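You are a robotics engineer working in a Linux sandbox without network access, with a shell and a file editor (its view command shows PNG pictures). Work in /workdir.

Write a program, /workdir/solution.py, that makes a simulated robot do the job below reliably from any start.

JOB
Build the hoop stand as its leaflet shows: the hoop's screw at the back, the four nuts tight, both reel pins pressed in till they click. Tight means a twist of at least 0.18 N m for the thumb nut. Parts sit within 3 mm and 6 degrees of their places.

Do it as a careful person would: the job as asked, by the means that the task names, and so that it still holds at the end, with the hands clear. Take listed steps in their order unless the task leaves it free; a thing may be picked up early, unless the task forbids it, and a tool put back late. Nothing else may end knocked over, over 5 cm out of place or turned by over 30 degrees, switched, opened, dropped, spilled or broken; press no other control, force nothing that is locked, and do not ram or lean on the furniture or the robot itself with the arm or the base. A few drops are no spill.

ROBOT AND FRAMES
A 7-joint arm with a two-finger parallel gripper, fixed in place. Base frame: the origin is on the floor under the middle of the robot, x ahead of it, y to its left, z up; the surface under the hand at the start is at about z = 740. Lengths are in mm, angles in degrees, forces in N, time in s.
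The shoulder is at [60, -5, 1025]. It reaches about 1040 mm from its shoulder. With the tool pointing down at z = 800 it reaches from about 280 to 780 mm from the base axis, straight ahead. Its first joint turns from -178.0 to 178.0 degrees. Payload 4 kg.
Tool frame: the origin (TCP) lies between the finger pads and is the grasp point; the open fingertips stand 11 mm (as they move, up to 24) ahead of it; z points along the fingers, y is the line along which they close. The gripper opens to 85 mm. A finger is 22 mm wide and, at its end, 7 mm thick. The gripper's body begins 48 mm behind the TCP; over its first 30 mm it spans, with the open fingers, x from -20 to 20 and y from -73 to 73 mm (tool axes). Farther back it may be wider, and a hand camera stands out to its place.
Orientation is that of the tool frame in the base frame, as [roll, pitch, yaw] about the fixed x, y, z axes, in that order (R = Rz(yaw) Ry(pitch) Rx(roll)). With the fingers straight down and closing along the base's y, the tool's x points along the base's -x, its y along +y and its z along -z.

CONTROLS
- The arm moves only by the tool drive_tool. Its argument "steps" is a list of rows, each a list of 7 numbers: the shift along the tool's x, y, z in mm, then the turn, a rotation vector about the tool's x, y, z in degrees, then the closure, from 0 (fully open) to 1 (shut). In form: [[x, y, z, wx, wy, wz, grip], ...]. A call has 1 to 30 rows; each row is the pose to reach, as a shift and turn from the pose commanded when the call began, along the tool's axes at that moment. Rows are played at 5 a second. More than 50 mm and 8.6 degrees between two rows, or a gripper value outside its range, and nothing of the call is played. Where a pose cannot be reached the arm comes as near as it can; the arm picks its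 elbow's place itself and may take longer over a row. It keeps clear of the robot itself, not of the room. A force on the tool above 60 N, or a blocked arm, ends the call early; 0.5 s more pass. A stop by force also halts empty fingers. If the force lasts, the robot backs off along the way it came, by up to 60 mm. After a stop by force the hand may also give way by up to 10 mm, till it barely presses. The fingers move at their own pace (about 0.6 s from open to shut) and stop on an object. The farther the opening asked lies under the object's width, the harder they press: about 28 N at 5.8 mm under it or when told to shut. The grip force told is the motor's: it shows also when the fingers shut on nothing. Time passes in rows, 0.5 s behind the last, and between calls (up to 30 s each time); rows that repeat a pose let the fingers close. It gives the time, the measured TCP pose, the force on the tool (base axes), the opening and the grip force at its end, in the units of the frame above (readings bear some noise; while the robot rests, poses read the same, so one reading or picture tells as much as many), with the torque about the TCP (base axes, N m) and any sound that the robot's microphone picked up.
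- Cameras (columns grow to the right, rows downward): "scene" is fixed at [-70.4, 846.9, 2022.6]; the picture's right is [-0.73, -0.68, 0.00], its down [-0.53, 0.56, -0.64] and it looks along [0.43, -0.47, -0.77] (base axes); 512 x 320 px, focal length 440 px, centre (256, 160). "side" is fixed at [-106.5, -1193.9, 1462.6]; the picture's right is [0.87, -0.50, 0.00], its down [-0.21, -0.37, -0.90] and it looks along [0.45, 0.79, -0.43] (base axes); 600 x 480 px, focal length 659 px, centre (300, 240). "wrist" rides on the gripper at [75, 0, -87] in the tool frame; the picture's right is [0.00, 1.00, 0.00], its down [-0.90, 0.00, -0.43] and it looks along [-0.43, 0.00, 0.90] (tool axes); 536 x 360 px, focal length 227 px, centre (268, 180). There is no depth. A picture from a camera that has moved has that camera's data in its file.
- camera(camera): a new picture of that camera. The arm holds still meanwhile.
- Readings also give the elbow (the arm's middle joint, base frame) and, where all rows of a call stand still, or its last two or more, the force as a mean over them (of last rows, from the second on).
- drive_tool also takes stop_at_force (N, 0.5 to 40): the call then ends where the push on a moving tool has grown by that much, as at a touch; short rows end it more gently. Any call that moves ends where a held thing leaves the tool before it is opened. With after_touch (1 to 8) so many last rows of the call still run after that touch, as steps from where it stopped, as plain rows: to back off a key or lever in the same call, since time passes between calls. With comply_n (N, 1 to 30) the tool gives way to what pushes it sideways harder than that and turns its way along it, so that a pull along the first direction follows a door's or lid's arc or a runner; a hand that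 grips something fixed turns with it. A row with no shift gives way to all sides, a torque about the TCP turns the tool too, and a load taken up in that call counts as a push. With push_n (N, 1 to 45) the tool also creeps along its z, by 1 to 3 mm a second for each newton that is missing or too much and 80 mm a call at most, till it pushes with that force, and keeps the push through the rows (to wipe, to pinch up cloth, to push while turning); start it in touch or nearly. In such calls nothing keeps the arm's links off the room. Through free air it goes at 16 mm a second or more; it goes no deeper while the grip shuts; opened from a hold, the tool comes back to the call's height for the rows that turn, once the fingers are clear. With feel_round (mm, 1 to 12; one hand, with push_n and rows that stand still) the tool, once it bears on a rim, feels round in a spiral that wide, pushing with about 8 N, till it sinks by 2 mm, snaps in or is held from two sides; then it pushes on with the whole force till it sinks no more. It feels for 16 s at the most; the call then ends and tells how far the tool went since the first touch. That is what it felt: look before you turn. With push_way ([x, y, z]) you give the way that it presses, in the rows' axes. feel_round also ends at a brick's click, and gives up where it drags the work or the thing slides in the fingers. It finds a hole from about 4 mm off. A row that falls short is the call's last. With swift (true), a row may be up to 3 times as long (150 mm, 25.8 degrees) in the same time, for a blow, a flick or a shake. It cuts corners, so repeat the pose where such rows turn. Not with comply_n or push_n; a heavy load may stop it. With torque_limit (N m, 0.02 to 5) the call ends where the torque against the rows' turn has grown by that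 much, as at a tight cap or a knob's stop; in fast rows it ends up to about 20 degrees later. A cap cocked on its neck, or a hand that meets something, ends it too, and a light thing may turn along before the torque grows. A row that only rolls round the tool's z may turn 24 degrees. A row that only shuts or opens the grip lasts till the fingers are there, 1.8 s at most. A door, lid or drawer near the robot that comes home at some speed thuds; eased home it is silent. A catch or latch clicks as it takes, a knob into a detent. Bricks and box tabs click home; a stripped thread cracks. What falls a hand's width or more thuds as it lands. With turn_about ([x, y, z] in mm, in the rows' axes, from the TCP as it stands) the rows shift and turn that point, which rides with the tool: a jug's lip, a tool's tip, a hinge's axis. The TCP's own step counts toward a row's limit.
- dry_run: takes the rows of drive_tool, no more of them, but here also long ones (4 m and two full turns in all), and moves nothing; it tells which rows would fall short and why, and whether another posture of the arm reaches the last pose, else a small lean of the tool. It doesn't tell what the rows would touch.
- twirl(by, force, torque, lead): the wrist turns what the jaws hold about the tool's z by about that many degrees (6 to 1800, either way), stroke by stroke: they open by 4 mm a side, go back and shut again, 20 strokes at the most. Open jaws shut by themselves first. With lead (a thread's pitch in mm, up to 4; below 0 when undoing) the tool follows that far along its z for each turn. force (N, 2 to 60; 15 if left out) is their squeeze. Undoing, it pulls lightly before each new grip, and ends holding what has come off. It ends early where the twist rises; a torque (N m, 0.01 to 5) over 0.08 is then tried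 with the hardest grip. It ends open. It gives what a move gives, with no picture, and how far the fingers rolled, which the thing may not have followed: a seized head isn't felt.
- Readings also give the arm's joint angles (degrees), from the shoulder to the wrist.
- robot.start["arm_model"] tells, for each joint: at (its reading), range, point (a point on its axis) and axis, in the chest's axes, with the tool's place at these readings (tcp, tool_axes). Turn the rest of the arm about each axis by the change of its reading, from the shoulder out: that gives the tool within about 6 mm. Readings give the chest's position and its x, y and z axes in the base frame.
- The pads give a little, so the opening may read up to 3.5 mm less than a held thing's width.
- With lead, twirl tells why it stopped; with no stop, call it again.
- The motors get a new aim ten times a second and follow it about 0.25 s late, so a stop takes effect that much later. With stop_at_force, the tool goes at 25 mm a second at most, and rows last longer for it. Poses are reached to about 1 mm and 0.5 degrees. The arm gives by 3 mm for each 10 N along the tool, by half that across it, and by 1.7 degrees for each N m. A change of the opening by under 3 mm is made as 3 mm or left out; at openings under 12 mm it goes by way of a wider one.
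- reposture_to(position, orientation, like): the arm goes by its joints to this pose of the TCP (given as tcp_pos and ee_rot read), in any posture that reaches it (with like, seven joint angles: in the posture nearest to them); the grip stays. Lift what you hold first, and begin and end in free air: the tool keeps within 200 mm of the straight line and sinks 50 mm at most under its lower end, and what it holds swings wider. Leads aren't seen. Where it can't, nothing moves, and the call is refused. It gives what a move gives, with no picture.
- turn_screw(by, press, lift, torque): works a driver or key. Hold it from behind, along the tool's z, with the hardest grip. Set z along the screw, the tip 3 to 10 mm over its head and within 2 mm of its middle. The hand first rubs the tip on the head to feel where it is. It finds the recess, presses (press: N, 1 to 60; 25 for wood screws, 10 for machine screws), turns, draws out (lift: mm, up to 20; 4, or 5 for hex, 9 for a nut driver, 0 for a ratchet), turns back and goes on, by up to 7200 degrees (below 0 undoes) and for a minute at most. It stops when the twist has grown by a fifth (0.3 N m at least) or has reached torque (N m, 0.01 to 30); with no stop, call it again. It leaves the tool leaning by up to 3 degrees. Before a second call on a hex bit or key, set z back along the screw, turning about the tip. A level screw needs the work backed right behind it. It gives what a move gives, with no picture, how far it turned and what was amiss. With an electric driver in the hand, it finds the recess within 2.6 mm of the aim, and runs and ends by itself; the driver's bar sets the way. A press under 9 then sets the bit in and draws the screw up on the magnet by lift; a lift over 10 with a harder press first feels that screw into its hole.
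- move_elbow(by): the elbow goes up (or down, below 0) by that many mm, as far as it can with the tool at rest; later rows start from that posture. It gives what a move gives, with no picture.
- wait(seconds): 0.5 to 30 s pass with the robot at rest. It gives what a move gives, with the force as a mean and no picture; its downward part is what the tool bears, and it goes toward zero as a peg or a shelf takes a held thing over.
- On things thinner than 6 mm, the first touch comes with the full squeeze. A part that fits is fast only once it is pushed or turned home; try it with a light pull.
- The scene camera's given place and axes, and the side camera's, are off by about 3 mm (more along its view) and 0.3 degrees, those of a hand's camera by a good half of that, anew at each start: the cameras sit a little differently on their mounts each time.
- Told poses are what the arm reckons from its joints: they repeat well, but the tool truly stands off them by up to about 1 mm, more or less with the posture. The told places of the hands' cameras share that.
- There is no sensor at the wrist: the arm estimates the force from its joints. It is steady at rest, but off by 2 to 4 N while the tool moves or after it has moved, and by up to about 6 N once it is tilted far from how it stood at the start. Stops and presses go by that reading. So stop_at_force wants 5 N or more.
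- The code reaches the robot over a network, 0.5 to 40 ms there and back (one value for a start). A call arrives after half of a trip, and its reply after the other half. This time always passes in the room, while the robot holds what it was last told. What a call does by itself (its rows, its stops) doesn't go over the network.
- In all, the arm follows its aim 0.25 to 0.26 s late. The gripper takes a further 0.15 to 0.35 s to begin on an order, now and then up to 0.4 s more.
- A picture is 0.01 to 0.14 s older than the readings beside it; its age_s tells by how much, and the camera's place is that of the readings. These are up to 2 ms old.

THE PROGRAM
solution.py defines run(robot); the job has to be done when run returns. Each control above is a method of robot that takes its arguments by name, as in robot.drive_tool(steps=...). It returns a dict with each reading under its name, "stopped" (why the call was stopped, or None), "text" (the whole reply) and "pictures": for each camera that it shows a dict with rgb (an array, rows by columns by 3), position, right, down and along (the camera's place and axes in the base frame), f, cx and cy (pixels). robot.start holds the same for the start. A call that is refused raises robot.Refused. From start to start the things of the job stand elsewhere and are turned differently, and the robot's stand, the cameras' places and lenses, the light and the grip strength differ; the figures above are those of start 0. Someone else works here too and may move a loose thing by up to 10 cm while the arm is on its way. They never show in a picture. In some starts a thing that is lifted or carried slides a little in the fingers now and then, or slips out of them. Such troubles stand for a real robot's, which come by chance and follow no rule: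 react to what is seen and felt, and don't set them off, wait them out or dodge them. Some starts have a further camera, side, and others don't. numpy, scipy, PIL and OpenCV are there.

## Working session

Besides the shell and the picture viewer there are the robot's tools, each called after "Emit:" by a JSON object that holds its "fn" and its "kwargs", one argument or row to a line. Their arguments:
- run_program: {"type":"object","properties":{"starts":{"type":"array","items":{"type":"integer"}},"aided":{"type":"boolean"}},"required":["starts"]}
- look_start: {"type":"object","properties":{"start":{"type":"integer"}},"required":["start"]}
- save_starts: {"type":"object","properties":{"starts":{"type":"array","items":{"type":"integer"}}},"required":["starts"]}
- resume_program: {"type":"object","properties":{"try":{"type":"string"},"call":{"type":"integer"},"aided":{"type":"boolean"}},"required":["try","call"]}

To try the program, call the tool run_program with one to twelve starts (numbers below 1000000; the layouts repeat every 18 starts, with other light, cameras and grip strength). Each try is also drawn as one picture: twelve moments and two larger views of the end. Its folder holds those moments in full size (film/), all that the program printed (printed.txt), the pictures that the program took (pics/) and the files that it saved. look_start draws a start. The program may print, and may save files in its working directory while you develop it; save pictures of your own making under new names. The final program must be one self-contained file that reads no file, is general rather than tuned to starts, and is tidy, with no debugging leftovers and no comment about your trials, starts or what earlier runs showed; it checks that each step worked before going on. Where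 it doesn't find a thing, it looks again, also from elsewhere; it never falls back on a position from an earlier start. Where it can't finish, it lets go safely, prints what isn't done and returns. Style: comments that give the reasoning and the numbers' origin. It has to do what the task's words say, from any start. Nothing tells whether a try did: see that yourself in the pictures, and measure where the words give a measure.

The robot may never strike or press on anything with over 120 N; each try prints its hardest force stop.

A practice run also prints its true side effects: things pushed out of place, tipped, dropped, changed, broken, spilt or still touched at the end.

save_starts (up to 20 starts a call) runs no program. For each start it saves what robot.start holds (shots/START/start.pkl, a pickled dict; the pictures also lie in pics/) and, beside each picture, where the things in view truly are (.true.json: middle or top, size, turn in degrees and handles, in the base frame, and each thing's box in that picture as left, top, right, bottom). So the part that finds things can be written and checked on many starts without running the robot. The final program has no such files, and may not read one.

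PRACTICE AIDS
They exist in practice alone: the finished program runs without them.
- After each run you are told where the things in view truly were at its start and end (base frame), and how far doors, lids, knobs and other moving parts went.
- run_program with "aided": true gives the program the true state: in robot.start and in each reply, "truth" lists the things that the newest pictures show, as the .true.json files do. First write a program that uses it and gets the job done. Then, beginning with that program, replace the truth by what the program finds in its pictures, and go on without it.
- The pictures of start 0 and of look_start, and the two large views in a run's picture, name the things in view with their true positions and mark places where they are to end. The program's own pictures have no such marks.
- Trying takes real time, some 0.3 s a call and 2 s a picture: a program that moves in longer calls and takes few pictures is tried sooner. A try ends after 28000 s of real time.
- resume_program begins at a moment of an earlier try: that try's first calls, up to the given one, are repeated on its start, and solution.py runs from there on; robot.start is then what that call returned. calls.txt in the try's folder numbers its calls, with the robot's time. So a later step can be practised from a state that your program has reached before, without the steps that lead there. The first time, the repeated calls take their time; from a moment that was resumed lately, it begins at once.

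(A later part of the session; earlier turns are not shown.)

Emit:
{"fn": "run_program", "kwargs": {
  "starts": [312,313,314,315,316,317,318,319,320,321,322,323],
  "aided": true
}}

```text
start 312: the program ran to its end; ended at 1154 s after 868 calls; force stops 0; side effects: none; picture: runs/032_start312/film.png
truly, at the start (base frame, mm): hoop stand base middle [565.0, -50.0, 801.0], turned -90.0 degrees; seat ring middle [472.0, 197.0, 746.0], turned -89.0 degrees; embroidery hoop middle [637.0, -294.0, 748.0], turned -20.0 degrees; clamp ring middle [643.0, 211.0, 744.0], turned 4.0 degrees; stand pillar middle [583.0, 330.0, 767.0], turned -85.0 degrees; stand pillar middle [465.0, 350.0, 767.0], turned 131.0 degrees; stand pillar middle [797.0, 352.0, 767.0], turned -39.0 degrees; stand pillar middle [573.0, 466.0, 767.0], turned 91.0 degrees; purple floss reel middle [513.0, -435.0, 761.0], turned 111.0 degrees; green floss reel middle [638.0, -445.0, 761.0], turned 27.0 degrees; pincushion middle [394.0, -334.0, 760.0], turned -17.0 degrees; thumb nut middle [433.0, 25.0, 747.0], turned 13.0 degrees; thumb nut middle [438.0, 77.0, 747.0], turned 171.0 degrees; thumb nut middle [375.0, -26.0, 747.0], turned -163.0 degrees; thumb nut middle [376.0, -120.0, 747.0], turned 44.0 degrees; reel pin middle [439.0, -219.0, 747.0], turned -151.0 degrees
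truly, at the end (base frame, mm): hoop stand base middle [566.0, -50.0, 801.0], turned -90.0 degrees; seat ring middle [565.0, -10.0, 823.0], turned -90.0 degrees; embroidery hoop middle [572.0, -10.0, 834.0], turned -90.0 degrees; clamp ring middle [566.0, -9.0, 846.0], turned 0.0 degrees; stand pillar middle [625.0, -70.0, 789.0], turned -114.0 degrees; stand pillar middle [506.0, 51.0, 789.0], turned 59.0 degrees; stand pillar middle [505.0, -70.0, 789.0], turned -93.0 degrees; stand pillar middle [626.0, 50.0, 789.0], turned 46.0 degrees; purple floss reel middle [627.0, -150.0, 793.0], turned 142.0 degrees; green floss reel middle [574.0, -150.0, 793.0], turned 80.0 degrees; pincushion middle [510.0, -150.0, 771.0], turned -2.0 degrees; thumb nut middle [506.0, 50.0, 864.0], turned -13.0 degrees; thumb nut middle [626.0, 50.0, 864.0], turned 20.0 degrees; thumb nut middle [626.0, -70.0, 864.0], turned -164.0 degrees; thumb nut middle [458.0, 33.0, 747.0], turned 165.0 degrees; reel pin middle [627.0, -150.0, 787.0], turned -75.0 degrees
Trying again: the pillar would not go in.
Trying again: the part slipped out of the fingers.
Trying again: the part slipped out of the fingers.
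Trying again: the jaws did not shut on the thumb nut.
Trying again: there is no room to grip a thumb nut.
Trying again: the jaws did not shut on the thumb nut.
Trying again: the jaws did not shut on the thumb nut.
Trying again: there is no room to grip a thumb nut.
Trying again: there is no room to grip a thumb nut.
Trying again: there is no room to grip a thumb nut.
Trying again: there is no room to grip a thumb nut.
IMPASSE 10 the same step keeps failing
Trying again: the part slipped out of the fingers.
Trying again: the part slipped out of the fingers.
Not done: thumb nut.

start 313: the program ran to its end; ended at 1319 s after 919 calls; force stops 0; side effects: none; picture: runs/032_start313/film.png
truly, at the start (base frame, mm): hoop stand base middle [565.0, 19.0, 801.0], turned -83.0 degrees; seat ring middle [451.0, 280.0, 746.0], turned -91.0 degrees; embroidery hoop middle [669.0, -242.0, 748.0], turned -178.0 degrees; clamp ring middle [655.0, 268.0, 744.0], turned -98.0 degrees; stand pillar middle [577.0, 458.0, 767.0], turned -22.0 degrees; stand pillar middle [654.0, 504.0, 767.0], turned -119.0 degrees; stand pillar middle [387.0, 406.0, 767.0], turned -130.0 degrees; stand pillar middle [718.0, 143.0, 767.0], turned 62.0 degrees; purple floss reel middle [441.0, -399.0, 761.0], turned 89.0 degrees; green floss reel middle [696.0, -352.0, 761.0], turned 17.0 degrees; pincushion middle [525.0, -371.0, 760.0], turned -101.0 degrees; thumb nut middle [401.0, 137.0, 747.0], turned 15.0 degrees; thumb nut middle [345.0, 15.0, 747.0], turned -149.0 degrees; thumb nut middle [413.0, -41.0, 747.0], turned 4.0 degrees; thumb nut middle [378.0, -168.0, 747.0], turned -119.0 degrees; reel pin middle [493.0, -174.0, 747.0], turned 133.0 degrees
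truly, at the end (base frame, mm): hoop stand base middle [565.0, 19.0, 801.0], turned -83.0 degrees; seat ring middle [560.0, 59.0, 823.0], turned -173.0 degrees; embroidery hoop middle [565.0, 59.0, 834.0], turned -82.0 degrees; clamp ring middle [560.0, 59.0, 846.0], turned -83.0 degrees; stand pillar middle [612.0, 126.0, 789.0], turned -60.0 degrees; stand pillar middle [508.0, -8.0, 789.0], turned 130.0 degrees; stand pillar middle [627.0, 8.0, 789.0], turned 47.0 degrees; stand pillar middle [493.0, 111.0, 789.0], turned 54.0 degrees; purple floss reel middle [640.0, -72.0, 793.0], turned 157.0 degrees; green floss reel middle [586.0, -79.0, 793.0], turned 63.0 degrees; pincushion middle [523.0, -87.0, 771.0], turned -19.0 degrees; thumb nut middle [612.0, 126.0, 864.0], turned -23.0 degrees; thumb nut middle [627.0, 7.0, 864.0], turned -142.0 degrees; thumb nut middle [508.0, -8.0, 864.0], turned -133.0 degrees; thumb nut middle [493.0, 111.0, 864.0], turned -82.0 degrees; reel pin middle [586.0, -79.0, 787.0], turned -82.0 degrees
Trying again: the part slipped out of the fingers.
Trying again: the part slipped out of the fingers.
Trying again: the part slipped out of the fingers.
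Trying again: the jaws did not shut on the seat ring.
Trying again: drive_tool was refused: row 1 steps farther than a row can; nothing moved.
Trying again: the part slipped out of the fingers.
Trying again: the part slipped out of the fingers.
Trying again: no grip on the thumb nut suits its place.
Trying again: the part slipped out of the fingers.
Trying again: the part slipped out of the fingers.
Trying again: the part slipped out of the fingers.
Trying again: the part slipped out of the fingers.
The hoop stand is built.

start 314: the program ran to its end; ended at 1461 s after 1038 calls; force stops 0; side effects: none; picture: runs/032_start314/film.png
truly, at the start (base frame, mm): hoop stand base middle [557.0, 140.0, 801.0], turned -97.0 degrees; seat ring middle [441.0, 380.0, 746.0], turned -89.0 degrees; embroidery hoop middle [661.0, -160.0, 748.0], turned 87.0 degrees; clamp ring middle [619.0, 391.0, 744.0], turned -94.0 degrees; stand pillar middle [569.0, 510.0, 767.0], turned -67.0 degrees; stand pillar middle [416.0, 511.0, 767.0], turned 15.0 degrees; stand pillar middle [673.0, 502.0, 767.0], turned 178.0 degrees; stand pillar middle [702.0, 584.0, 767.0], turned -5.0 degrees; purple floss reel middle [473.0, -211.0, 761.0], turned -81.0 degrees; green floss reel middle [584.0, -363.0, 761.0], turned 66.0 degrees; pincushion middle [482.0, -278.0, 760.0], turned -45.0 degrees; thumb nut middle [405.0, 241.0, 747.0], turned -152.0 degrees; thumb nut middle [415.0, 162.0, 747.0], turned -83.0 degrees; thumb nut middle [370.0, 102.0, 747.0], turned -120.0 degrees; thumb nut middle [394.0, -37.0, 747.0], turned -155.0 degrees; reel pin middle [519.0, -46.0, 747.0], turned -119.0 degrees
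truly, at the end (base frame, mm): hoop stand base middle [532.0, 140.0, 801.0], turned -102.0 degrees; seat ring middle [541.0, 178.0, 823.0], turned -102.0 degrees; embroidery hoop middle [548.0, 176.0, 834.0], turned -102.0 degrees; clamp ring middle [540.0, 179.0, 846.0], turned -102.0 degrees; stand pillar middle [495.0, 250.0, 789.0], turned -93.0 degrees; stand pillar middle [586.0, 107.0, 789.0], turned -42.0 degrees; stand pillar middle [612.0, 225.0, 789.0], turned 167.0 degrees; stand pillar middle [470.0, 133.0, 789.0], turned -84.0 degrees; purple floss reel middle [571.0, 29.0, 793.0], turned -69.0 degrees; green floss reel middle [519.0, 41.0, 793.0], turned 101.0 degrees; pincushion middle [457.0, 54.0, 771.0], turned -119.0 degrees; thumb nut middle [482.0, 346.0, 747.0], turned -154.0 degrees; thumb nut middle [612.0, 225.0, 864.0], turned -154.0 degrees; thumb nut middle [586.0, 107.0, 864.0], turned -133.0 degrees; thumb nut middle [495.0, 250.0, 864.0], turned -137.0 degrees; reel pin middle [519.0, 40.0, 787.0], turned -102.0 degrees
Trying again: the part slipped out of the fingers.
Trying again: the part slipped out of the fingers.
Trying again: the part slipped out of the fingers.
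Trying again: the stand's base is not where it was.
IMPASSE 10 a base is not to be found
Trying again: the part slipped out of the fingers.
Trying again: the part slipped out of the fingers.
Trying again: the part slipped out of the fingers.
Trying again: the pincushion is not where it was.
Trying again: no grip on the pincushion suits its place.
Trying again: the part slipped out of the fingers.
Not done: thumb nut.

start 315: the program ran to its end; ended at 730 s after 504 calls; force stops 0; side effects: none; picture: runs/032_start315/film.png
truly, at the start (base frame, mm): hoop stand base middle [554.0, 112.0, 801.0], turned -89.0 degrees; seat ring middle [448.0, 368.0, 746.0], turned -167.0 degrees; embroidery hoop middle [635.0, -194.0, 748.0], turned 10.0 degrees; clamp ring middle [632.0, 341.0, 744.0], turned -92.0 degrees; stand pillar middle [558.0, 606.0, 767.0], turned -144.0 degrees; stand pillar middle [674.0, 454.0, 767.0], turned -66.0 degrees; stand pillar middle [383.0, 531.0, 767.0], turned -142.0 degrees; stand pillar middle [619.0, 496.0, 767.0], turned 59.0 degrees; purple floss reel middle [487.0, -408.0, 761.0], turned -119.0 degrees; green floss reel middle [675.0, -393.0, 761.0], turned 5.0 degrees; pincushion middle [392.0, -6.0, 760.0], turned 84.0 degrees; thumb nut middle [378.0, 190.0, 747.0], turned -139.0 degrees; thumb nut middle [364.0, 240.0, 747.0], turned -61.0 degrees; thumb nut middle [342.0, 128.0, 747.0], turned -145.0 degrees; thumb nut middle [390.0, 64.0, 747.0], turned -19.0 degrees; reel pin middle [397.0, -141.0, 747.0], turned 81.0 degrees
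truly, at the end (base frame, mm): hoop stand base middle [553.0, 112.0, 801.0], turned -88.0 degrees; seat ring middle [552.0, 153.0, 823.0], turned -178.0 degrees; embroidery hoop middle [558.0, 153.0, 834.0], turned -88.0 degrees; clamp ring middle [552.0, 152.0, 846.0], turned -88.0 degrees; stand pillar middle [493.0, 91.0, 789.0], turned 157.0 degrees; stand pillar middle [610.0, 214.0, 789.0], turned -80.0 degrees; stand pillar middle [613.0, 94.0, 789.0], turned 177.0 degrees; stand pillar middle [490.0, 210.0, 789.0], turned 46.0 degrees; purple floss reel middle [487.0, -408.0, 761.0], turned -119.0 degrees; green floss reel middle [675.0, -393.0, 761.0], turned 5.0 degrees; pincushion middle [392.0, -6.0, 760.0], turned 84.0 degrees; thumb nut middle [477.0, 340.0, 747.0], turned -26.0 degrees; thumb nut middle [364.0, 240.0, 747.0], turned -61.0 degrees; thumb nut middle [613.0, 94.0, 864.0], turned -158.0 degrees; thumb nut middle [490.0, 210.0, 864.0], turned 43.0 degrees; reel pin middle [397.0, -141.0, 747.0], turned 81.0 degrees
Trying again: the part slipped out of the fingers.
Trying again: the part slipped out of the fingers.
Trying again: a pose is out of reach.
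Trying again: a pose is out of reach.
Trying again: a pose is out of reach.
Trying again: a pose is out of reach.
Trying again: a pose is out of reach.
Trying again: a pose is out of reach.
Trying again: a pose is out of reach.
IMPASSE 9 the same step keeps failing
Trying again: a pose is out of reach.
Trying again: a pose is out of reach.
Trying again: a pose is out of reach.
Trying again: a pose is out of reach.
Trying again: a pose is out of reach.
Trying again: a pose is out of reach.
Trying again: a pose is out of reach.
Trying again: a pose is out of reach.
IMPASSE 10 the same step keeps failing
Trying again: a pose is out of reach.
Trying again: a pose is out of reach.
Trying again: a pose is out of reach.
Trying again: a pose is out of reach.
Trying again: a pose is out of reach.
Trying again: a pose is out of reach.
Trying again: a pose is out of reach.
Trying again: a pose is out of reach.
IMPASSE 11 the same step keeps failing
Trying again: a pose is out of reach.
Trying again: a pose is out of reach.
Trying again: a pose is out of reach.
Trying again: a pose is out of reach.
Trying again: a pose is out of reach.
Trying again: a pose is out of reach.
Trying again: a pose is out of reach.
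Trying again: a pose is out of reach.
IMPASSE 15 the same step keeps failing
Not done: thumb nut, thumb nut, reel pin, reel pin, green reel, purple reel, pincushion.

start 316: the program ran to its end; ended at 1278 s after 832 calls; force stops 0; side effects: none; picture: runs/032_start316/film.png
truly, at the start (base frame, mm): hoop stand base middle [540.0, 11.0, 801.0], turned -97.0 degrees; seat ring middle [377.0, 292.0, 746.0], turned -92.0 degrees; embroidery hoop middle [573.0, -275.0, 748.0], turned -25.0 degrees; clamp ring middle [585.0, 255.0, 744.0], turned -90.0 degrees; stand pillar middle [693.0, 289.0, 767.0], turned 78.0 degrees; stand pillar middle [512.0, 386.0, 767.0], turned -114.0 degrees; stand pillar middle [726.0, 383.0, 767.0], turned 135.0 degrees; stand pillar middle [453.0, 440.0, 767.0], turned 42.0 degrees; purple floss reel middle [474.0, -450.0, 761.0], turned -78.0 degrees; green floss reel middle [688.0, -426.0, 761.0], turned 49.0 degrees; pincushion middle [429.0, -298.0, 760.0], turned 28.0 degrees; thumb nut middle [357.0, 179.0, 747.0], turned 25.0 degrees; thumb nut middle [369.0, 99.0, 747.0], turned 6.0 degrees; thumb nut middle [330.0, -62.0, 747.0], turned 39.0 degrees; thumb nut middle [325.0, 17.0, 747.0], turned -6.0 degrees; reel pin middle [314.0, -118.0, 747.0], turned -134.0 degrees
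truly, at the end (base frame, mm): hoop stand base middle [540.0, 11.0, 801.0], turned -97.0 degrees; seat ring middle [505.0, 146.0, 766.0], turned -94.0 degrees; embroidery hoop middle [573.0, -275.0, 748.0], turned -25.0 degrees; clamp ring middle [586.0, 256.0, 744.0], turned -91.0 degrees; stand pillar middle [611.0, 103.0, 789.0], turned 55.0 degrees; stand pillar middle [492.0, 117.0, 789.0], turned 9.0 degrees; stand pillar middle [478.0, -2.0, 789.0], turned 98.0 degrees; stand pillar middle [597.0, -15.0, 789.0], turned -10.0 degrees; purple floss reel middle [591.0, -96.0, 793.0], turned -39.0 degrees; green floss reel middle [537.0, -89.0, 793.0], turned 72.0 degrees; pincushion middle [474.0, -81.0, 771.0], turned 127.0 degrees; thumb nut middle [357.0, 179.0, 747.0], turned 25.0 degrees; thumb nut middle [369.0, 99.0, 747.0], turned 6.0 degrees; thumb nut middle [330.0, -62.0, 747.0], turned 39.0 degrees; thumb nut middle [325.0, 17.0, 747.0], turned -6.0 degrees; reel pin middle [590.0, -95.0, 787.0], turned -7.0 degrees
Trying again: the part slipped out of the fingers.
Trying again: the part slipped out of the fingers.
Trying again: the part slipped out of the fingers.
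Trying again: the seat ring is not where it was.
Trying again: the jaws did not shut on the seat ring.
Trying again: the jaws did not shut on the seat ring.
Trying again: the jaws did not shut on the seat ring.
IMPASSE 4 a seat ring is not to be found
Trying again: the part slipped out of the fingers.
Trying again: the part slipped out of the fingers.
Trying again: the part slipped out of the fingers.
Not done: seat ring, hoop, clamp ring, thumb nut, thumb nut, thumb nut, thumb nut.

start 317: the program ran to its end; ended at 1084 s after 742 calls; force stops 0; side effects: none; picture: runs/032_start317/film.png
truly, at the start (base frame, mm): hoop stand base middle [435.0, 364.0, 801.0], turned -45.0 degrees; seat ring middle [161.0, 448.0, 746.0], turned 56.0 degrees; embroidery hoop middle [704.0, 249.0, 748.0], turned 36.0 degrees; clamp ring middle [323.0, 774.0, 744.0], turned 137.0 degrees; stand pillar middle [97.0, 604.0, 767.0], turned 153.0 degrees; stand pillar middle [292.0, 563.0, 767.0], turned 29.0 degrees; stand pillar middle [32.0, 582.0, 767.0], turned -111.0 degrees; stand pillar middle [172.0, 613.0, 767.0], turned -97.0 degrees; purple floss reel middle [734.0, 31.0, 761.0], turned -74.0 degrees; green floss reel middle [651.0, 68.0, 761.0], turned 55.0 degrees; pincushion middle [617.0, -14.0, 760.0], turned -56.0 degrees; thumb nut middle [287.0, 306.0, 747.0], turned -63.0 degrees; thumb nut middle [371.0, 219.0, 747.0], turned 152.0 degrees; thumb nut middle [314.0, 254.0, 747.0], turned -58.0 degrees; thumb nut middle [430.0, 127.0, 747.0], turned 12.0 degrees; reel pin middle [492.0, 167.0, 747.0], turned -170.0 degrees
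truly, at the end (base frame, mm): hoop stand base middle [434.0, 365.0, 801.0], turned -45.0 degrees; seat ring middle [405.0, 393.0, 823.0], turned 45.0 degrees; embroidery hoop middle [410.0, 398.0, 834.0], turned -45.0 degrees; clamp ring middle [406.0, 394.0, 846.0], turned 135.0 degrees; stand pillar middle [321.0, 393.0, 789.0], turned 72.0 degrees; stand pillar middle [406.0, 479.0, 789.0], turned 15.0 degrees; stand pillar middle [491.0, 393.0, 789.0], turned -43.0 degrees; stand pillar middle [405.0, 309.0, 789.0], turned -124.0 degrees; purple floss reel middle [548.0, 338.0, 793.0], turned -36.0 degrees; green floss reel middle [510.0, 300.0, 793.0], turned 85.0 degrees; pincushion middle [466.0, 255.0, 771.0], turned 13.0 degrees; thumb nut middle [406.0, 478.0, 864.0], turned -123.0 degrees; thumb nut middle [321.0, 393.0, 864.0], turned -163.0 degrees; thumb nut middle [491.0, 393.0, 864.0], turned 2.0 degrees; thumb nut middle [406.0, 308.0, 864.0], turned 41.0 degrees; reel pin middle [549.0, 338.0, 787.0], turned 87.0 degrees
Trying again: the part slipped out of the fingers.
Trying again: the part slipped out of the fingers.
Trying again: the part slipped out of the fingers.
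Trying again: the part slipped out of the fingers.
Trying again: the part slipped out of the fingers.
Trying again: the part slipped out of the fingers.
Trying again: the part slipped out of the fingers.
The hoop stand is built.

start 318: the program ran to its end; ended at 1205 s after 833 calls; force stops 0; side effects: none; picture: runs/032_start318/film.png
truly, at the start (base frame, mm): hoop stand base middle [565.0, 150.0, 801.0], turned -90.0 degrees; seat ring middle [445.0, 395.0, 746.0], turned -85.0 degrees; embroidery hoop middle [642.0, -95.0, 748.0], turned 130.0 degrees; clamp ring middle [644.0, 411.0, 744.0], turned -22.0 degrees; stand pillar middle [499.0, 607.0, 767.0], turned 150.0 degrees; stand pillar middle [611.0, 650.0, 767.0], turned -138.0 degrees; stand pillar middle [501.0, 547.0, 767.0], turned 176.0 degrees; stand pillar middle [847.0, 560.0, 767.0], turned 18.0 degrees; purple floss reel middle [610.0, -229.0, 761.0], turned -80.0 degrees; green floss reel middle [684.0, -260.0, 761.0], turned 81.0 degrees; pincushion middle [505.0, -300.0, 760.0], turned -81.0 degrees; thumb nut middle [420.0, 150.0, 747.0], turned -139.0 degrees; thumb nut middle [368.0, 116.0, 747.0], turned -20.0 degrees; thumb nut middle [423.0, 39.0, 747.0], turned -92.0 degrees; thumb nut middle [346.0, -88.0, 747.0], turned -9.0 degrees; reel pin middle [497.0, -53.0, 785.0], turned -91.0 degrees
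truly, at the end (base frame, mm): hoop stand base middle [565.0, 150.0, 801.0], turned -90.0 degrees; seat ring middle [565.0, 190.0, 823.0], turned -90.0 degrees; embroidery hoop middle [630.0, 83.0, 816.0], turned -152.0 degrees; clamp ring middle [644.0, 411.0, 744.0], turned -22.0 degrees; stand pillar middle [505.0, 251.0, 789.0], turned 120.0 degrees; stand pillar middle [625.0, 251.0, 789.0], turned 179.0 degrees; stand pillar middle [626.0, 130.0, 789.0], turned 147.0 degrees; stand pillar middle [505.0, 131.0, 789.0], turned 5.0 degrees; purple floss reel middle [610.0, -229.0, 761.0], turned -80.0 degrees; green floss reel middle [684.0, -260.0, 761.0], turned 81.0 degrees; pincushion middle [508.0, 51.0, 771.0], turned -21.0 degrees; thumb nut middle [420.0, 150.0, 747.0], turned -139.0 degrees; thumb nut middle [368.0, 116.0, 747.0], turned -20.0 degrees; thumb nut middle [423.0, 39.0, 747.0], turned -92.0 degrees; thumb nut middle [346.0, -88.0, 747.0], turned -9.0 degrees; reel pin middle [446.0, -53.0, 753.0], turned -83.0 degrees
Trying again: the part slipped out of the fingers.
Trying again: the jaws did not shut on the hoop.
Trying again: the part slipped out of the fingers.
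IMPASSE 5 a hoop is not to be found
Trying again: the part slipped out of the fingers.
Trying again: the reel pin gives way in the fingers.
Trying again: the reel pin is not where it was.
Trying again: no grip on the reel pin suits its place.
Trying again: no grip on the reel pin suits its place.
Trying again: no grip on the reel pin suits its place.
Trying again: no grip on the reel pin suits its place.
Trying again: no grip on the reel pin suits its place.
IMPASSE 11 the same step keeps failing
Not done: hoop, clamp ring, thumb nut, thumb nut, thumb nut, thumb nut, reel pin, reel pin, green reel, purple reel.

start 319: the program ran to its end; ended at 953 s after 705 calls; force stops 0; side effects: none; picture: runs/032_start319/film.png
truly, at the start (base frame, mm): hoop stand base middle [582.0, 73.0, 801.0], turned -172.0 degrees; seat ring middle [453.0, 372.0, 746.0], turned -86.0 degrees; embroidery hoop middle [622.0, -167.0, 748.0], turned 6.0 degrees; clamp ring middle [645.0, 365.0, 744.0], turned -70.0 degrees; stand pillar middle [544.0, 498.0, 767.0], turned 61.0 degrees; stand pillar middle [421.0, 240.0, 767.0], turned -176.0 degrees; stand pillar middle [392.0, 507.0, 767.0], turned -88.0 degrees; stand pillar middle [777.0, 415.0, 767.0], turned 115.0 degrees; purple floss reel middle [439.0, -335.0, 761.0], turned -172.0 degrees; green floss reel middle [673.0, -393.0, 761.0], turned -139.0 degrees; pincushion middle [449.0, -218.0, 760.0], turned -93.0 degrees; thumb nut middle [477.0, 223.0, 747.0], turned -170.0 degrees; thumb nut middle [370.0, 154.0, 747.0], turned -90.0 degrees; thumb nut middle [386.0, 62.0, 747.0], turned 148.0 degrees; thumb nut middle [385.0, -19.0, 747.0], turned -84.0 degrees; reel pin middle [494.0, -71.0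, 747.0], turned -121.0 degrees
truly, at the end (base frame, mm): hoop stand base middle [582.0, 73.0, 801.0], turned -172.0 degrees; seat ring middle [622.0, 80.0, 823.0], turned -82.0 degrees; embroidery hoop middle [623.0, 73.0, 834.0], turned -172.0 degrees; clamp ring middle [622.0, 79.0, 846.0], turned -82.0 degrees; stand pillar middle [689.0, 28.0, 789.0], turned 24.0 degrees; stand pillar middle [570.0, 11.0, 789.0], turned 162.0 degrees; stand pillar middle [673.0, 147.0, 789.0], turned -52.0 degrees; stand pillar middle [554.0, 130.0, 789.0], turned 91.0 degrees; purple floss reel middle [492.0, -2.0, 793.0], turned 62.0 degrees; green floss reel middle [485.0, 51.0, 793.0], turned -100.0 degrees; pincushion middle [476.0, 115.0, 771.0], turned -30.0 degrees; thumb nut middle [554.0, 130.0, 864.0], turned 171.0 degrees; thumb nut middle [690.0, 28.0, 864.0], turned -112.0 degrees; thumb nut middle [673.0, 147.0, 864.0], turned 142.0 degrees; thumb nut middle [571.0, 11.0, 864.0], turned -82.0 degrees; reel pin middle [484.0, 51.0, 787.0], turned -162.0 degrees
Trying again: the part slipped out of the fingers.
Trying again: the part slipped out of the fingers.
Trying again: the part slipped out of the fingers.
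Trying again: the part slipped out of the fingers.
Trying again: the part slipped out of the fingers.
Trying again: the part slipped out of the fingers.
The hoop stand is built.

start 320: the program ran to its end; ended at 1755 s after 1076 calls; force stops 0; side effects: none; picture: runs/032_start320/film.png
truly, at the start (base frame, mm): hoop stand base middle [500.0, 315.0, 801.0], turned -39.0 degrees; seat ring middle [268.0, 473.0, 746.0], turned -21.0 degrees; embroidery hoop middle [738.0, 173.0, 748.0], turned 30.0 degrees; clamp ring middle [365.0, 774.0, 744.0], turned 145.0 degrees; stand pillar middle [88.0, 579.0, 767.0], turned 39.0 degrees; stand pillar middle [336.0, 598.0, 767.0], turned 153.0 degrees; stand pillar middle [442.0, 514.0, 767.0], turned 53.0 degrees; stand pillar middle [141.0, 544.0, 767.0], turned 132.0 degrees; purple floss reel middle [741.0, -71.0, 761.0], turned -52.0 degrees; green floss reel middle [844.0, 86.0, 761.0], turned 111.0 degrees; pincushion middle [582.0, -21.0, 760.0], turned 63.0 degrees; thumb nut middle [305.0, 302.0, 747.0], turned -172.0 degrees; thumb nut middle [353.0, 249.0, 747.0], turned 146.0 degrees; thumb nut middle [374.0, 199.0, 747.0], turned -101.0 degrees; thumb nut middle [475.0, 61.0, 747.0], turned 151.0 degrees; reel pin middle [527.0, 84.0, 747.0], turned -170.0 degrees
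truly, at the end (base frame, mm): hoop stand base middle [501.0, 316.0, 801.0], turned -39.0 degrees; seat ring middle [470.0, 341.0, 823.0], turned -39.0 degrees; embroidery hoop middle [474.0, 346.0, 834.0], turned -39.0 degrees; clamp ring middle [469.0, 340.0, 846.0], turned 141.0 degrees; stand pillar middle [555.0, 349.0, 789.0], turned -12.0 degrees; stand pillar middle [478.0, 257.0, 789.0], turned 130.0 degrees; stand pillar middle [462.0, 425.0, 789.0], turned -11.0 degrees; stand pillar middle [386.0, 333.0, 789.0], turned -12.0 degrees; purple floss reel middle [741.0, -71.0, 761.0], turned -52.0 degrees; green floss reel middle [844.0, 86.0, 761.0], turned 111.0 degrees; pincushion middle [582.0, -21.0, 760.0], turned 63.0 degrees; thumb nut middle [385.0, 332.0, 864.0], turned 150.0 degrees; thumb nut middle [554.0, 349.0, 864.0], turned -133.0 degrees; thumb nut middle [478.0, 310.0, 834.0], turned 99.0 degrees; thumb nut middle [461.0, 425.0, 864.0], turned 32.0 degrees; reel pin middle [527.0, 84.0, 747.0], turned -170.0 degrees
Trying again: the part slipped out of the fingers.
Trying again: the part slipped out of the fingers.
Trying again: the part slipped out of the fingers.
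Trying again: the part slipped out of the fingers.
Trying again: the part slipped out of the fingers.
Trying again: the part slipped out of the fingers.
Not done: thumb nut, reel pin, reel pin, green reel, purple reel, pincushion.

start 321: the program ran to its end; ended at 989 s after 773 calls; force stops 0; side effects: none; picture: runs/032_start321/film.png
truly, at the start (base frame, mm): hoop stand base middle [604.0, 165.0, 801.0], turned -82.0 degrees; seat ring middle [459.0, 443.0, 746.0], turned -4.0 degrees; embroidery hoop middle [689.0, -121.0, 748.0], turned -5.0 degrees; clamp ring middle [659.0, 420.0, 744.0], turned -93.0 degrees; stand pillar middle [653.0, 622.0, 767.0], turned -7.0 degrees; stand pillar middle [448.0, 568.0, 767.0], turned -98.0 degrees; stand pillar middle [558.0, 602.0, 767.0], turned 159.0 degrees; stand pillar middle [384.0, 567.0, 767.0], turned 68.0 degrees; purple floss reel middle [555.0, -230.0, 761.0], turned 6.0 degrees; green floss reel middle [708.0, -289.0, 761.0], turned -24.0 degrees; pincushion middle [391.0, -74.0, 760.0], turned 6.0 degrees; thumb nut middle [381.0, 297.0, 747.0], turned -18.0 degrees; thumb nut middle [374.0, 167.0, 747.0], turned -34.0 degrees; thumb nut middle [433.0, 182.0, 747.0], turned 29.0 degrees; thumb nut middle [390.0, 7.0, 747.0], turned -86.0 degrees; reel pin middle [492.0, -30.0, 747.0], turned 116.0 degrees
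truly, at the end (base frame, mm): hoop stand base middle [604.0, 165.0, 801.0], turned -82.0 degrees; seat ring middle [598.0, 204.0, 823.0], turned -82.0 degrees; embroidery hoop middle [605.0, 205.0, 834.0], turned -82.0 degrees; clamp ring middle [599.0, 204.0, 846.0], turned -172.0 degrees; stand pillar middle [548.0, 136.0, 789.0], turned -14.0 degrees; stand pillar middle [531.0, 255.0, 789.0], turned -137.0 degrees; stand pillar middle [650.0, 272.0, 789.0], turned 160.0 degrees; stand pillar middle [666.0, 153.0, 789.0], turned 16.0 degrees; purple floss reel middle [680.0, 74.0, 793.0], turned 95.0 degrees; green floss reel middle [625.0, 67.0, 793.0], turned 21.0 degrees; pincushion middle [563.0, 58.0, 771.0], turned 59.0 degrees; thumb nut middle [547.0, 137.0, 864.0], turned 41.0 degrees; thumb nut middle [531.0, 256.0, 864.0], turned -42.0 degrees; thumb nut middle [650.0, 272.0, 864.0], turned -50.0 degrees; thumb nut middle [666.0, 153.0, 864.0], turned -77.0 degrees; reel pin middle [679.0, 74.0, 787.0], turned -66.0 degrees
Trying again: the part slipped out of the fingers.
Trying again: the jaws did not shut on the thumb nut.
Trying again: the part slipped out of the fingers.
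Trying again: the part slipped out of the fingers.
Trying again: the reel pin gives way in the fingers.
Trying again: the part slipped out of the fingers.
The hoop stand is built.

start 322: the program ran to its end; ended at 1917 s after 1314 calls; force stops 0; side effects: stand nut1 on the floor; picture: runs/032_start322/film.png
truly, at the start (base frame, mm): hoop stand base middle [594.0, -35.0, 801.0], turned -89.0 degrees; seat ring middle [465.0, 237.0, 746.0], turned -82.0 degrees; embroidery hoop middle [702.0, -314.0, 748.0], turned -19.0 degrees; clamp ring middle [673.0, 237.0, 744.0], turned 179.0 degrees; stand pillar middle [588.0, 405.0, 767.0], turned 30.0 degrees; stand pillar middle [414.0, 357.0, 767.0], turned -172.0 degrees; stand pillar middle [489.0, 394.0, 767.0], turned 146.0 degrees; stand pillar middle [684.0, 364.0, 767.0], turned 101.0 degrees; purple floss reel middle [560.0, -432.0, 761.0], turned 22.0 degrees; green floss reel middle [661.0, -484.0, 761.0], turned 174.0 degrees; pincushion middle [419.0, -376.0, 760.0], turned -14.0 degrees; thumb nut middle [406.0, 88.0, 747.0], turned -131.0 degrees; thumb nut middle [422.0, -113.0, 747.0], turned -43.0 degrees; thumb nut middle [422.0, -33.0, 747.0], turned 131.0 degrees; thumb nut middle [385.0, -246.0, 747.0], turned 91.0 degrees; reel pin middle [456.0, -209.0, 747.0], turned 132.0 degrees
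truly, at the end (base frame, mm): hoop stand base middle [594.0, -35.0, 801.0], turned -89.0 degrees; seat ring middle [593.0, 6.0, 823.0], turned 1.0 degrees; embroidery hoop middle [600.0, 6.0, 834.0], turned -89.0 degrees; clamp ring middle [593.0, 5.0, 846.0], turned -178.0 degrees; stand pillar middle [652.0, 66.0, 789.0], turned -2.0 degrees; stand pillar middle [654.0, -53.0, 789.0], turned 153.0 degrees; stand pillar middle [532.0, 64.0, 789.0], turned 30.0 degrees; stand pillar middle [534.0, -57.0, 789.0], turned 79.0 degrees; purple floss reel middle [560.0, -432.0, 761.0], turned 22.0 degrees; green floss reel middle [661.0, -484.0, 761.0], turned 174.0 degrees; pincushion middle [419.0, -376.0, 760.0], turned -14.0 degrees; thumb nut middle [534.0, 40.0, 858.0], turned -156.0 degrees; thumb nut middle [-972.0, 406.0, 13.0], turned 168.0 degrees; thumb nut middle [654.0, -54.0, 864.0], turned -166.0 degrees; thumb nut middle [532.0, 64.0, 866.0], turned -161.0 degrees; reel pin middle [456.0, -209.0, 747.0], turned 132.0 degrees
Trying again: the part slipped out of the fingers.
Trying again: the part slipped out of the fingers.
Trying again: the part slipped out of the fingers.
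Trying again: the part slipped out of the fingers.
Trying again: the part slipped out of the fingers.
Trying again: the jaws did not shut on the thumb nut.
Trying again: the jaws did not shut on the thumb nut.
Trying again: the part slipped out of the fingers.
Trying again: the thumb nut would not go in.
Not done: thumb nut, thumb nut, reel pin, reel pin, green reel, purple reel, pincushion.

start 323: the program ran to its end; ended at 1069 s after 747 calls; force stops 0; side effects: stand nut0 on the floor; picture: runs/032_start323/film.png
truly, at the start (base frame, mm): hoop stand base middle [414.0, 417.0, 801.0], turned -44.0 degrees; seat ring middle [175.0, 582.0, 746.0], turned -46.0 degrees; embroidery hoop middle [684.0, 329.0, 748.0], turned -46.0 degrees; clamp ring middle [352.0, 756.0, 744.0], turned -34.0 degrees; stand pillar middle [187.0, 768.0, 767.0], turned -96.0 degrees; stand pillar middle [2.0, 623.0, 767.0], turned 99.0 degrees; stand pillar middle [19.0, 565.0, 767.0], turned -22.0 degrees; stand pillar middle [519.0, 550.0, 767.0], turned 137.0 degrees; purple floss reel middle [788.0, 242.0, 761.0], turned 170.0 degrees; green floss reel middle [751.0, 192.0, 761.0], turned -23.0 degrees; pincushion middle [629.0, 149.0, 760.0], turned 43.0 degrees; thumb nut middle [225.0, 411.0, 747.0], turned 66.0 degrees; thumb nut middle [328.0, 278.0, 747.0], turned -99.0 degrees; thumb nut middle [377.0, 235.0, 747.0], turned -40.0 degrees; thumb nut middle [418.0, 179.0, 747.0], turned -81.0 degrees; reel pin middle [493.0, 239.0, 747.0], turned 154.0 degrees
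truly, at the end (base frame, mm): hoop stand base middle [414.0, 418.0, 801.0], turned -44.0 degrees; seat ring middle [385.0, 446.0, 823.0], turned -44.0 degrees; embroidery hoop middle [389.0, 450.0, 834.0], turned -44.0 degrees; clamp ring middle [385.0, 446.0, 846.0], turned -44.0 degrees; stand pillar middle [386.0, 361.0, 789.0], turned -109.0 degrees; stand pillar middle [300.0, 445.0, 789.0], turned 73.0 degrees; stand pillar middle [470.0, 447.0, 789.0], turned -63.0 degrees; stand pillar middle [384.0, 530.0, 789.0], turned 153.0 degrees; purple floss reel middle [529.0, 393.0, 793.0], turned -159.0 degrees; green floss reel middle [492.0, 354.0, 793.0], turned 7.0 degrees; pincushion middle [447.0, 307.0, 771.0], turned 11.0 degrees; thumb nut middle [2514.0, -1638.0, 13.0], turned -87.0 degrees; thumb nut middle [470.0, 447.0, 864.0], turned -54.0 degrees; thumb nut middle [300.0, 444.0, 864.0], turned -113.0 degrees; thumb nut middle [384.0, 530.0, 864.0], turned -47.0 degrees; reel pin middle [529.0, 392.0, 787.0], turned -59.0 degrees
Trying again: the part slipped out of the fingers.
Trying again: the part slipped out of the fingers.
IMPASSE 10 a thumb nut is not to be found
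Trying again: the part slipped out of the fingers.
Trying again: the part slipped out of the fingers.
Not done: thumb nut.
```

```bash
cd /workdir; grep -n "TROUBLE\|IMPASSE\|DROP" runs/032_start314/log.txt | cut -c1-140; n=$(grep -n "base is not where" runs/032_start314/log.txt | head -1 | cut -d: -f1); sed -n "$((n-32)),$((n+3))p" runs/032_start314/log.txt | cut -c1-170; grep " find base\|found base\|TRUE base" runs/032_start314/log.txt | cut -c1-200
```

```text
221:236 DROP pillar <-104.2 -48.6 142.1 y89.7 l0.4> call 163
223:238 TROUBLE the part slipped out of the fingers
372:384 DROP hoop <77.7 50.9 160.5 y-78.5 l0.1> call 276
374:385 TROUBLE the part slipped out of the fingers
578:580 DROP thumb nut <20.7 -60.0 141.9 y59.6 l0.2> call 430
580:581 TROUBLE the part slipped out of the fingers
616:622 TROUBLE the stand's base is not where it was
734:817 IMPASSE a base is not to be found
951:1046 DROP green reel <134.7 40.4 97.9 y131.0 l0.3> call 760
953:1048 TROUBLE the part slipped out of the fingers
1036:1140 DROP purple reel <99.8 62.4 100.8 y149.8 l0.1> call 823
1038:1141 TROUBLE the part slipped out of the fingers
1092:1207 DROP pincushion <100.8 -58.6 99.7 y150.4 l0.5> call 867
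1094:1208 TROUBLE the part slipped out of the fingers
1139:1282 TROUBLE the pincushion is not where it was
1236:1390 TROUBLE no grip on the pincushion suits its place
1248:1403 TROUBLE the part slipped out of the fingers
586 travel [485.55 138.15 943.00] top 973.90
591       . 435 drive 18  [485.8, 137.1, 942.0] [179.9, 0.2, 136.3] F [-1.8, 1.3, 0.3] w 84.80 j3,7 -25.40 106.60   
592 travel [496.97 128.66 927.35] top 942.00
595       . 438 drive 12  [496.2, 128.9, 927.0] [179.9, 10.0, 56.2] F [-0.8, 0.9, 1.3] w 84.80 j3,7 -3.40 31.60   
596 travel [492.86 113.22 943.00] top 943.00
600       . 441 drive 20  [493.7, 114.8, 941.5] [179.3, -0.9, -88.9] F [-0.8, 0.4, 1.0] w 84.80 j3,7 31.80 -89.80   
601       . 442 drive 2  [492.1, 113.4, 942.9] [179.9, 0.2, -103.4] F [-0.9, 1.1, 1.6] w 84.80 j3,7 35.10 -101.60   
602 find thumb nut [496.40 127.80 0.00] 69 4
602 found thumb nut [0.87, 0.0, 0.0, 0.0, 0.0, 0.0, 0.0, 0.0, 0.0, 0.0, 0.25, 0.25, 0.26, 0.21, 0.22, 0.23, 0.25, 0.2, 0.22, 0.43, 0.5, 0.49, 0.51, 0.49, 0.5] <495.5 128.
602 TRUE thumb nut {(496, 128, 864): (0, 168.0), (630, 232, 864): (0, -149.0), (615, 113, 864): (0, -128.0), (511, 247, 864): (0, -132.0)} MINE ['[495.46 128.54 864.00] l
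606       . 445 drive 1  [492.2, 113.4, 943.1] [179.9, 0.2, -103.4] F [-1.3, 0.9, 2.0] w 44.80 j3,7 35.10 -101.60   
606 travel [495.46 128.54 949.56] top 949.56
607       . 446 move_ 0 {'by': 200} [492.4, 113.4, 943.2] [179.9, 0.1, -103.4] F [-2.4, 1.6, 1.8] w 44.80 j3,7 24.50 -106.70   
611       . 447 drive 15  [495.6, 128.3, 949.9] [179.9, -0.1, 15.1] F [-1.9, -0.5, 0.2] w 44.80 j3,7 -3.50 -2.80   
612 look 70 [495.70 128.30 950.20]
612   refit base 0.68 175 [-0.60 0.14 0.00] -0.13
612   refit thumb nut 0.91 49 [-0.20 -0.08 0.00] 0.00
612 grip thumb nut <495.3 128.5 857.0 y0.0 l0.0> [495.26 128.46 884.56] yaw 15.00 tilt 0 w 25 45 slant 0.00
613       . 450 drive 1  [495.0, 128.2, 929.0] [-179.7, 0.1, 14.9] F [-0.6, -0.4, 3.4] w 44.80 j3,7 -3.50 -2.60   
616       . 451 drive 12 {'stop_at_force': 7} [496.1, 128.5, 884.7] [179.9, -0.1, 14.9] F [-1.2, -0.5, 1.3] w 44.80 j3,7 -3.20 -3.30   
616       . 452 drive 1  [495.2, 129.1, 884.8] [179.9, -0.2, 14.9] F [-1.9, -0.1, 0.8] w 44.80 j3,7 -3.20 -3.40   
618       . 453 drive 1  [495.3, 128.1, 885.0] [179.9, -0.2, 15.0] F [-1.7, 0.5, 1.3] w 25.20 j3,7 -3.20 -3.30   
618 travel [495.38 128.61 911.00] top 925.00
618       . 454 drive 1  [495.1, 128.4, 927.5] [179.9, -0.1, 14.9] F [-2.3, 0.6, 1.2] w 25.60 j3,7 -3.40 -3.10   
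619       . 455 drive 1  [495.8, 127.9, 923.5] [-179.8, 0.2, 22.6] F [-0.7, 1.0, -0.1] w 25.60 j3,7 -5.30 4.00   
620       . 456 drive 1  [494.9, 129.5, 909.9] [180.0, 0.1, 22.6] F [0.3, 0.3, 0.6] w 25.60 j3,7 -5.20 3.50   
621 look 71 [494.80 129.30 909.80]
621   refit base 0.23 56 [-0.35 -2.92 0.00] 1.54
621 lost base <557.5 140.8 740.0 y-97.4 l0.0> 0.11
621 found base [0.2, 0.2, 0.21] <465.3 39.3 740.0 y-44.5 l0.0>
621   gauge thumb nut firm 0.75 33 [1.00 -0.01 -0.08 -0.03 0.10 -0.00]
622       . 459 drive 1  [494.5, 128.6, 896.8] [179.6, -0.3, 23.1] F [-0.4, 1.0, 0.1] w 25.60 j3,7 -5.10 3.50   
622 TROUBLE the stand's base is not where it was
623 put down thumb nut <482.5 347.5 740.0 y39.5 l0.0>
623 travel [481.66 346.78 792.08] top 932.08
624       . 461 drive 1  [495.0, 128.8, 932.8] [179.6, -0.3, 23.1] F [-0.6, 0.3, -0.7] w 25.60 j3,7 -5.30 3.80   
37 found base [0.69, 0.34, 0.3] <556.6 139.6 740.0 y82.5 l0.0>
621 found base [0.2, 0.2, 0.21] <465.3 39.3 740.0 y-44.5 l0.0>
628 found base [0.0, 0.0, 0.0] <572.5 142.5 740.0 y-100.0 l0.0>
658 find base [557.50 140.78 740.00] 76 4
658 found base [0.17, 0.15] <503.6 77.2 740.0 y-30.2 l0.0>
692 find base None 84 12
692 found base [0.26, 0.27] <501.2 -6.4 740.0 y-101.7 l0.0>
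711 find base [264.26 320.52 0.00] 87 7
711 found base [0.23, 0.3] <500.5 -7.2 740.0 y-102.0 l0.0>
732 find base [425.29 573.64 0.00] 90 7
732 found base [0.2] <501.2 62.4 740.0 y-23.4 l0.0>
753 find base [431.24 82.39 0.00] 93 7
753 found base [0.22, 0.28, 0.15] <500.7 -7.4 740.0 y-101.8 l0.0>
774 find base [724.08 147.51 0.00] 96 7
774 found base [0.16, 0.16, 0.14] <493.9 78.9 740.0 y-31.0 l0.0>
796 find base [380.92 -204.06 0.00] 99 7
796 found base [0.17, 0.15] <503.6 77.2 740.0 y-30.2 l0.0>
817 find base [634.04 -365.09 0.00] 102 7
817 found base [0.17, 0.15] <503.6 77.2 740.0 y-30.2 l0.0>
817 TRUE base {(532, 140, 801): (0, -102.0)} MINE []
844 find base [557.50 140.78 740.00] 106 4
844 found base [0.18, 0.13] <499.6 71.8 740.0 y-30.5 l0.0>
882 find base None 114 12
882 found base [0.28, 0.27] <532.2 99.3 740.0 y-12.6 l0.0>
900 find base [264.26 320.52 0.00] 117 7
900 found base [0.18, 0.46] <532.2 140.5 740.0 y-102.3 l0.0>
900 TRUE base {(532, 140, 801): (0, -102.0)} MINE ['[532.18 140.53 751.00] l0']
```

```bash
cd /workdir; n=$(grep -n "out of reach" runs/032_start315/log.txt | head -1 | cut -d: -f1); sed -n "$((n-26)),$((n+4))p" runs/032_start315/log.txt | cut -c1-170; echo; n=$(grep -n "refused" runs/032_start313/log.txt | head -1 | cut -d: -f1); sed -n "$((n-12)),$((n+4))p" runs/032_start313/log.txt | cut -c1-170
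```

```text
602 find thumb nut None 65 12
602 found thumb nut [0.19, 0.42, 0.44, 0.42, 0.42, 0.45, 0.41] <472.7 203.7 881.2 y120.6 l100.7>
602 TRUE thumb nut {(482, 209, 878): (0, -151.0), (364, 240, 747): (0, -61.0), (613, 94, 864): (0, -158.0), (490, 210, 864): (0, 43.0)} MINE ['[478.47 207.43 879.92] l101
607       . 455 drive 1  [396.8, 568.9, 1094.4] [-179.7, -20.1, 59.3] F [-0.7, 0.2, 0.4] w 45.20 j3,7 7.10 2.80   
607 travel [452.16 190.40 956.17] top 1094.40
610       . 456 drive 12  [451.9, 189.8, 956.5] [-180.0, -20.0, 32.7] F [-1.0, 1.1, -0.1] w 44.80 j3,7 14.60 19.50   
611 look 66 [451.90 190.20 956.40]
611   refit base 0.72 200 [0.01 0.07 0.00] -0.04
611   refit thumb nut 0.59 23 [0.36 -0.93 0.00] -0.00
611 grip thumb nut <473.1 202.8 881.2 y120.6 l100.7> [471.19 201.55 895.09] yaw 32.92 tilt 20 w 25 45 slant 120.71
611 travel [471.19 201.55 940.09] top 956.40
612       . 459 drive 1  [471.6, 201.1, 939.7] [-180.0, -19.9, 33.3] F [-1.9, 0.4, -0.4] w 44.80 j3,7 13.40 21.60   
614       . 460 drive 12 {'stop_at_force': 7} [470.4, 202.0, 895.0] [-180.0, -19.9, 32.7] F [-0.6, 0.8, 1.5] w 44.80 j3,7 10.30 24.70   
615       . 461 drive 1  [471.6, 201.4, 894.9] [180.0, -20.0, 32.7] F [-0.7, 1.5, 0.7] w 44.80 j3,7 10.20 25.00   
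616       . 462 drive 1  [471.6, 201.4, 894.8] [180.0, -20.0, 32.7] F [-0.8, 1.4, 0.7] w 25.20 j3,7 10.20 25.00   
616 put down thumb nut <489.0 334.9 752.1 y-111.4 l90.0>
616 travel [493.16 333.33 789.07] top 929.07
618       . 463 drive 1  [471.4, 201.6, 930.1] [180.0, -20.1, 32.8] F [-0.4, 1.3, -1.1] w 25.20 j3,7 12.70 21.60   
622       . 464 drive 20  [492.8, 320.2, 927.9] [-176.3, -26.8, 146.2] F [0.0, 0.7, -0.1] w 25.20 j3,7 -18.70 117.50   
623       . 465 drive 2  [492.9, 332.4, 929.6] [179.7, -30.6, 158.5] F [0.4, 2.0, -0.2] w 25.20 j3,7 -21.80 126.20   
624       . 466 drive 4  [492.9, 333.9, 788.5] [179.9, -30.8, 158.6] F [-0.7, 2.9, 1.1] w 25.20 j3,7 -19.90 131.30   
625 look 67 [492.60 333.70 789.00]
625   refit base 1.00 22 [0.49 -1.10 0.00] 0.04
625   refit thumb nut 0.91 51 [0.38 0.63 0.00] 0.00
625   gauge thumb nut firm 0.30 8 [-0.20 -0.46 -0.97 -0.03 0.00 -0.00]
625   slid 0.70 33 [5.07 1.20 -5.00 -0.01 -35.68 -0.04]
625 TROUBLE a pose is out of reach
627 put down thumb nut <473.1 202.8 881.2 y120.6 l100.7>
627 TROUBLE a pose is out of reach
630 put down thumb nut <473.1 202.8 881.2 y120.6 l100.7>
630 TROUBLE a pose is out of reach

432       . 293 drive 1  [522.2, 112.2, 988.5] [-179.6, -50.0, 38.3] F [-2.9, -0.2, 2.8] w 85.30 j3,7 -73.70 -33.30   
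432 travel [457.22 81.41 972.60] top 988.50
434       . 294 move_ 0 {'by': 200} [521.9, 112.5, 988.0] [-179.6, -50.0, 38.4] F [-3.2, 0.5, 0.9] w 85.30 j3,7 -44.20 -51.60   
437       . 295 drive 8  [457.5, 81.4, 973.1] [179.8, -20.1, 11.6] F [-1.6, 0.7, 2.1] w 85.30 j3,7 25.20 -175.00   
438 travel [540.06 111.63 943.00] top 972.80
443       . 298 drive 18  [540.8, 112.1, 943.3] [179.8, -0.1, 131.5] F [-2.5, 0.0, -0.1] w 85.30 j3,7 27.70 -48.20   
444 travel [550.65 101.22 927.35] top 943.10
447       . 301 drive 12  [551.3, 101.4, 927.8] [-180.0, 10.0, 51.5] F [-2.0, -0.3, 0.0] w 85.30 j3,7 49.40 -121.20   
448 travel [545.27 86.18 943.00] top 943.00
449       . 304 move_ 0 {'by': 200} [550.9, 101.0, 927.5] [-179.9, 10.0, 51.5] F [-1.7, 0.0, -0.2] w 85.30 j3,7 28.70 -131.80   
453       . 305 drive 20  [546.2, 91.7, 936.2] [175.9, -0.1, -39.1] F [-3.2, 0.2, 1.5] w 85.30 j3,7 117.20 -175.30   
453 TRUE seat ring {(560, 82, 826): (54, -83.0)} MINE []
453 TROUBLE drive_tool was refused: row 1 steps farther than a row can; nothing moved
454       . 306 drive 1  [546.2, 91.6, 936.2] [175.9, -0.1, -39.1] F [-3.2, 0.2, 1.4] w 45.40 j3,7 117.10 -175.30   
455       . 307 drive 4  [545.4, 90.0, 955.3] [175.9, -0.2, -39.1] F [-2.9, 0.1, -0.2] w 45.40 j3,7 117.60 -175.50   
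466       . 308 repos 0 {'position': [441.285271612455, 6.949731856758719, 1081.2981121629182], 'like': [0.7920157273877063, 2.5531710036092865, 0.00021360149265112292, 9
468       . 309 drive 1  [440.8, 7.3, 1080.6] [179.8, -10.0, 1.2] F [-2.0, -0.6, 1.4] w 85.30 j3,7 3.50 0.30   
```

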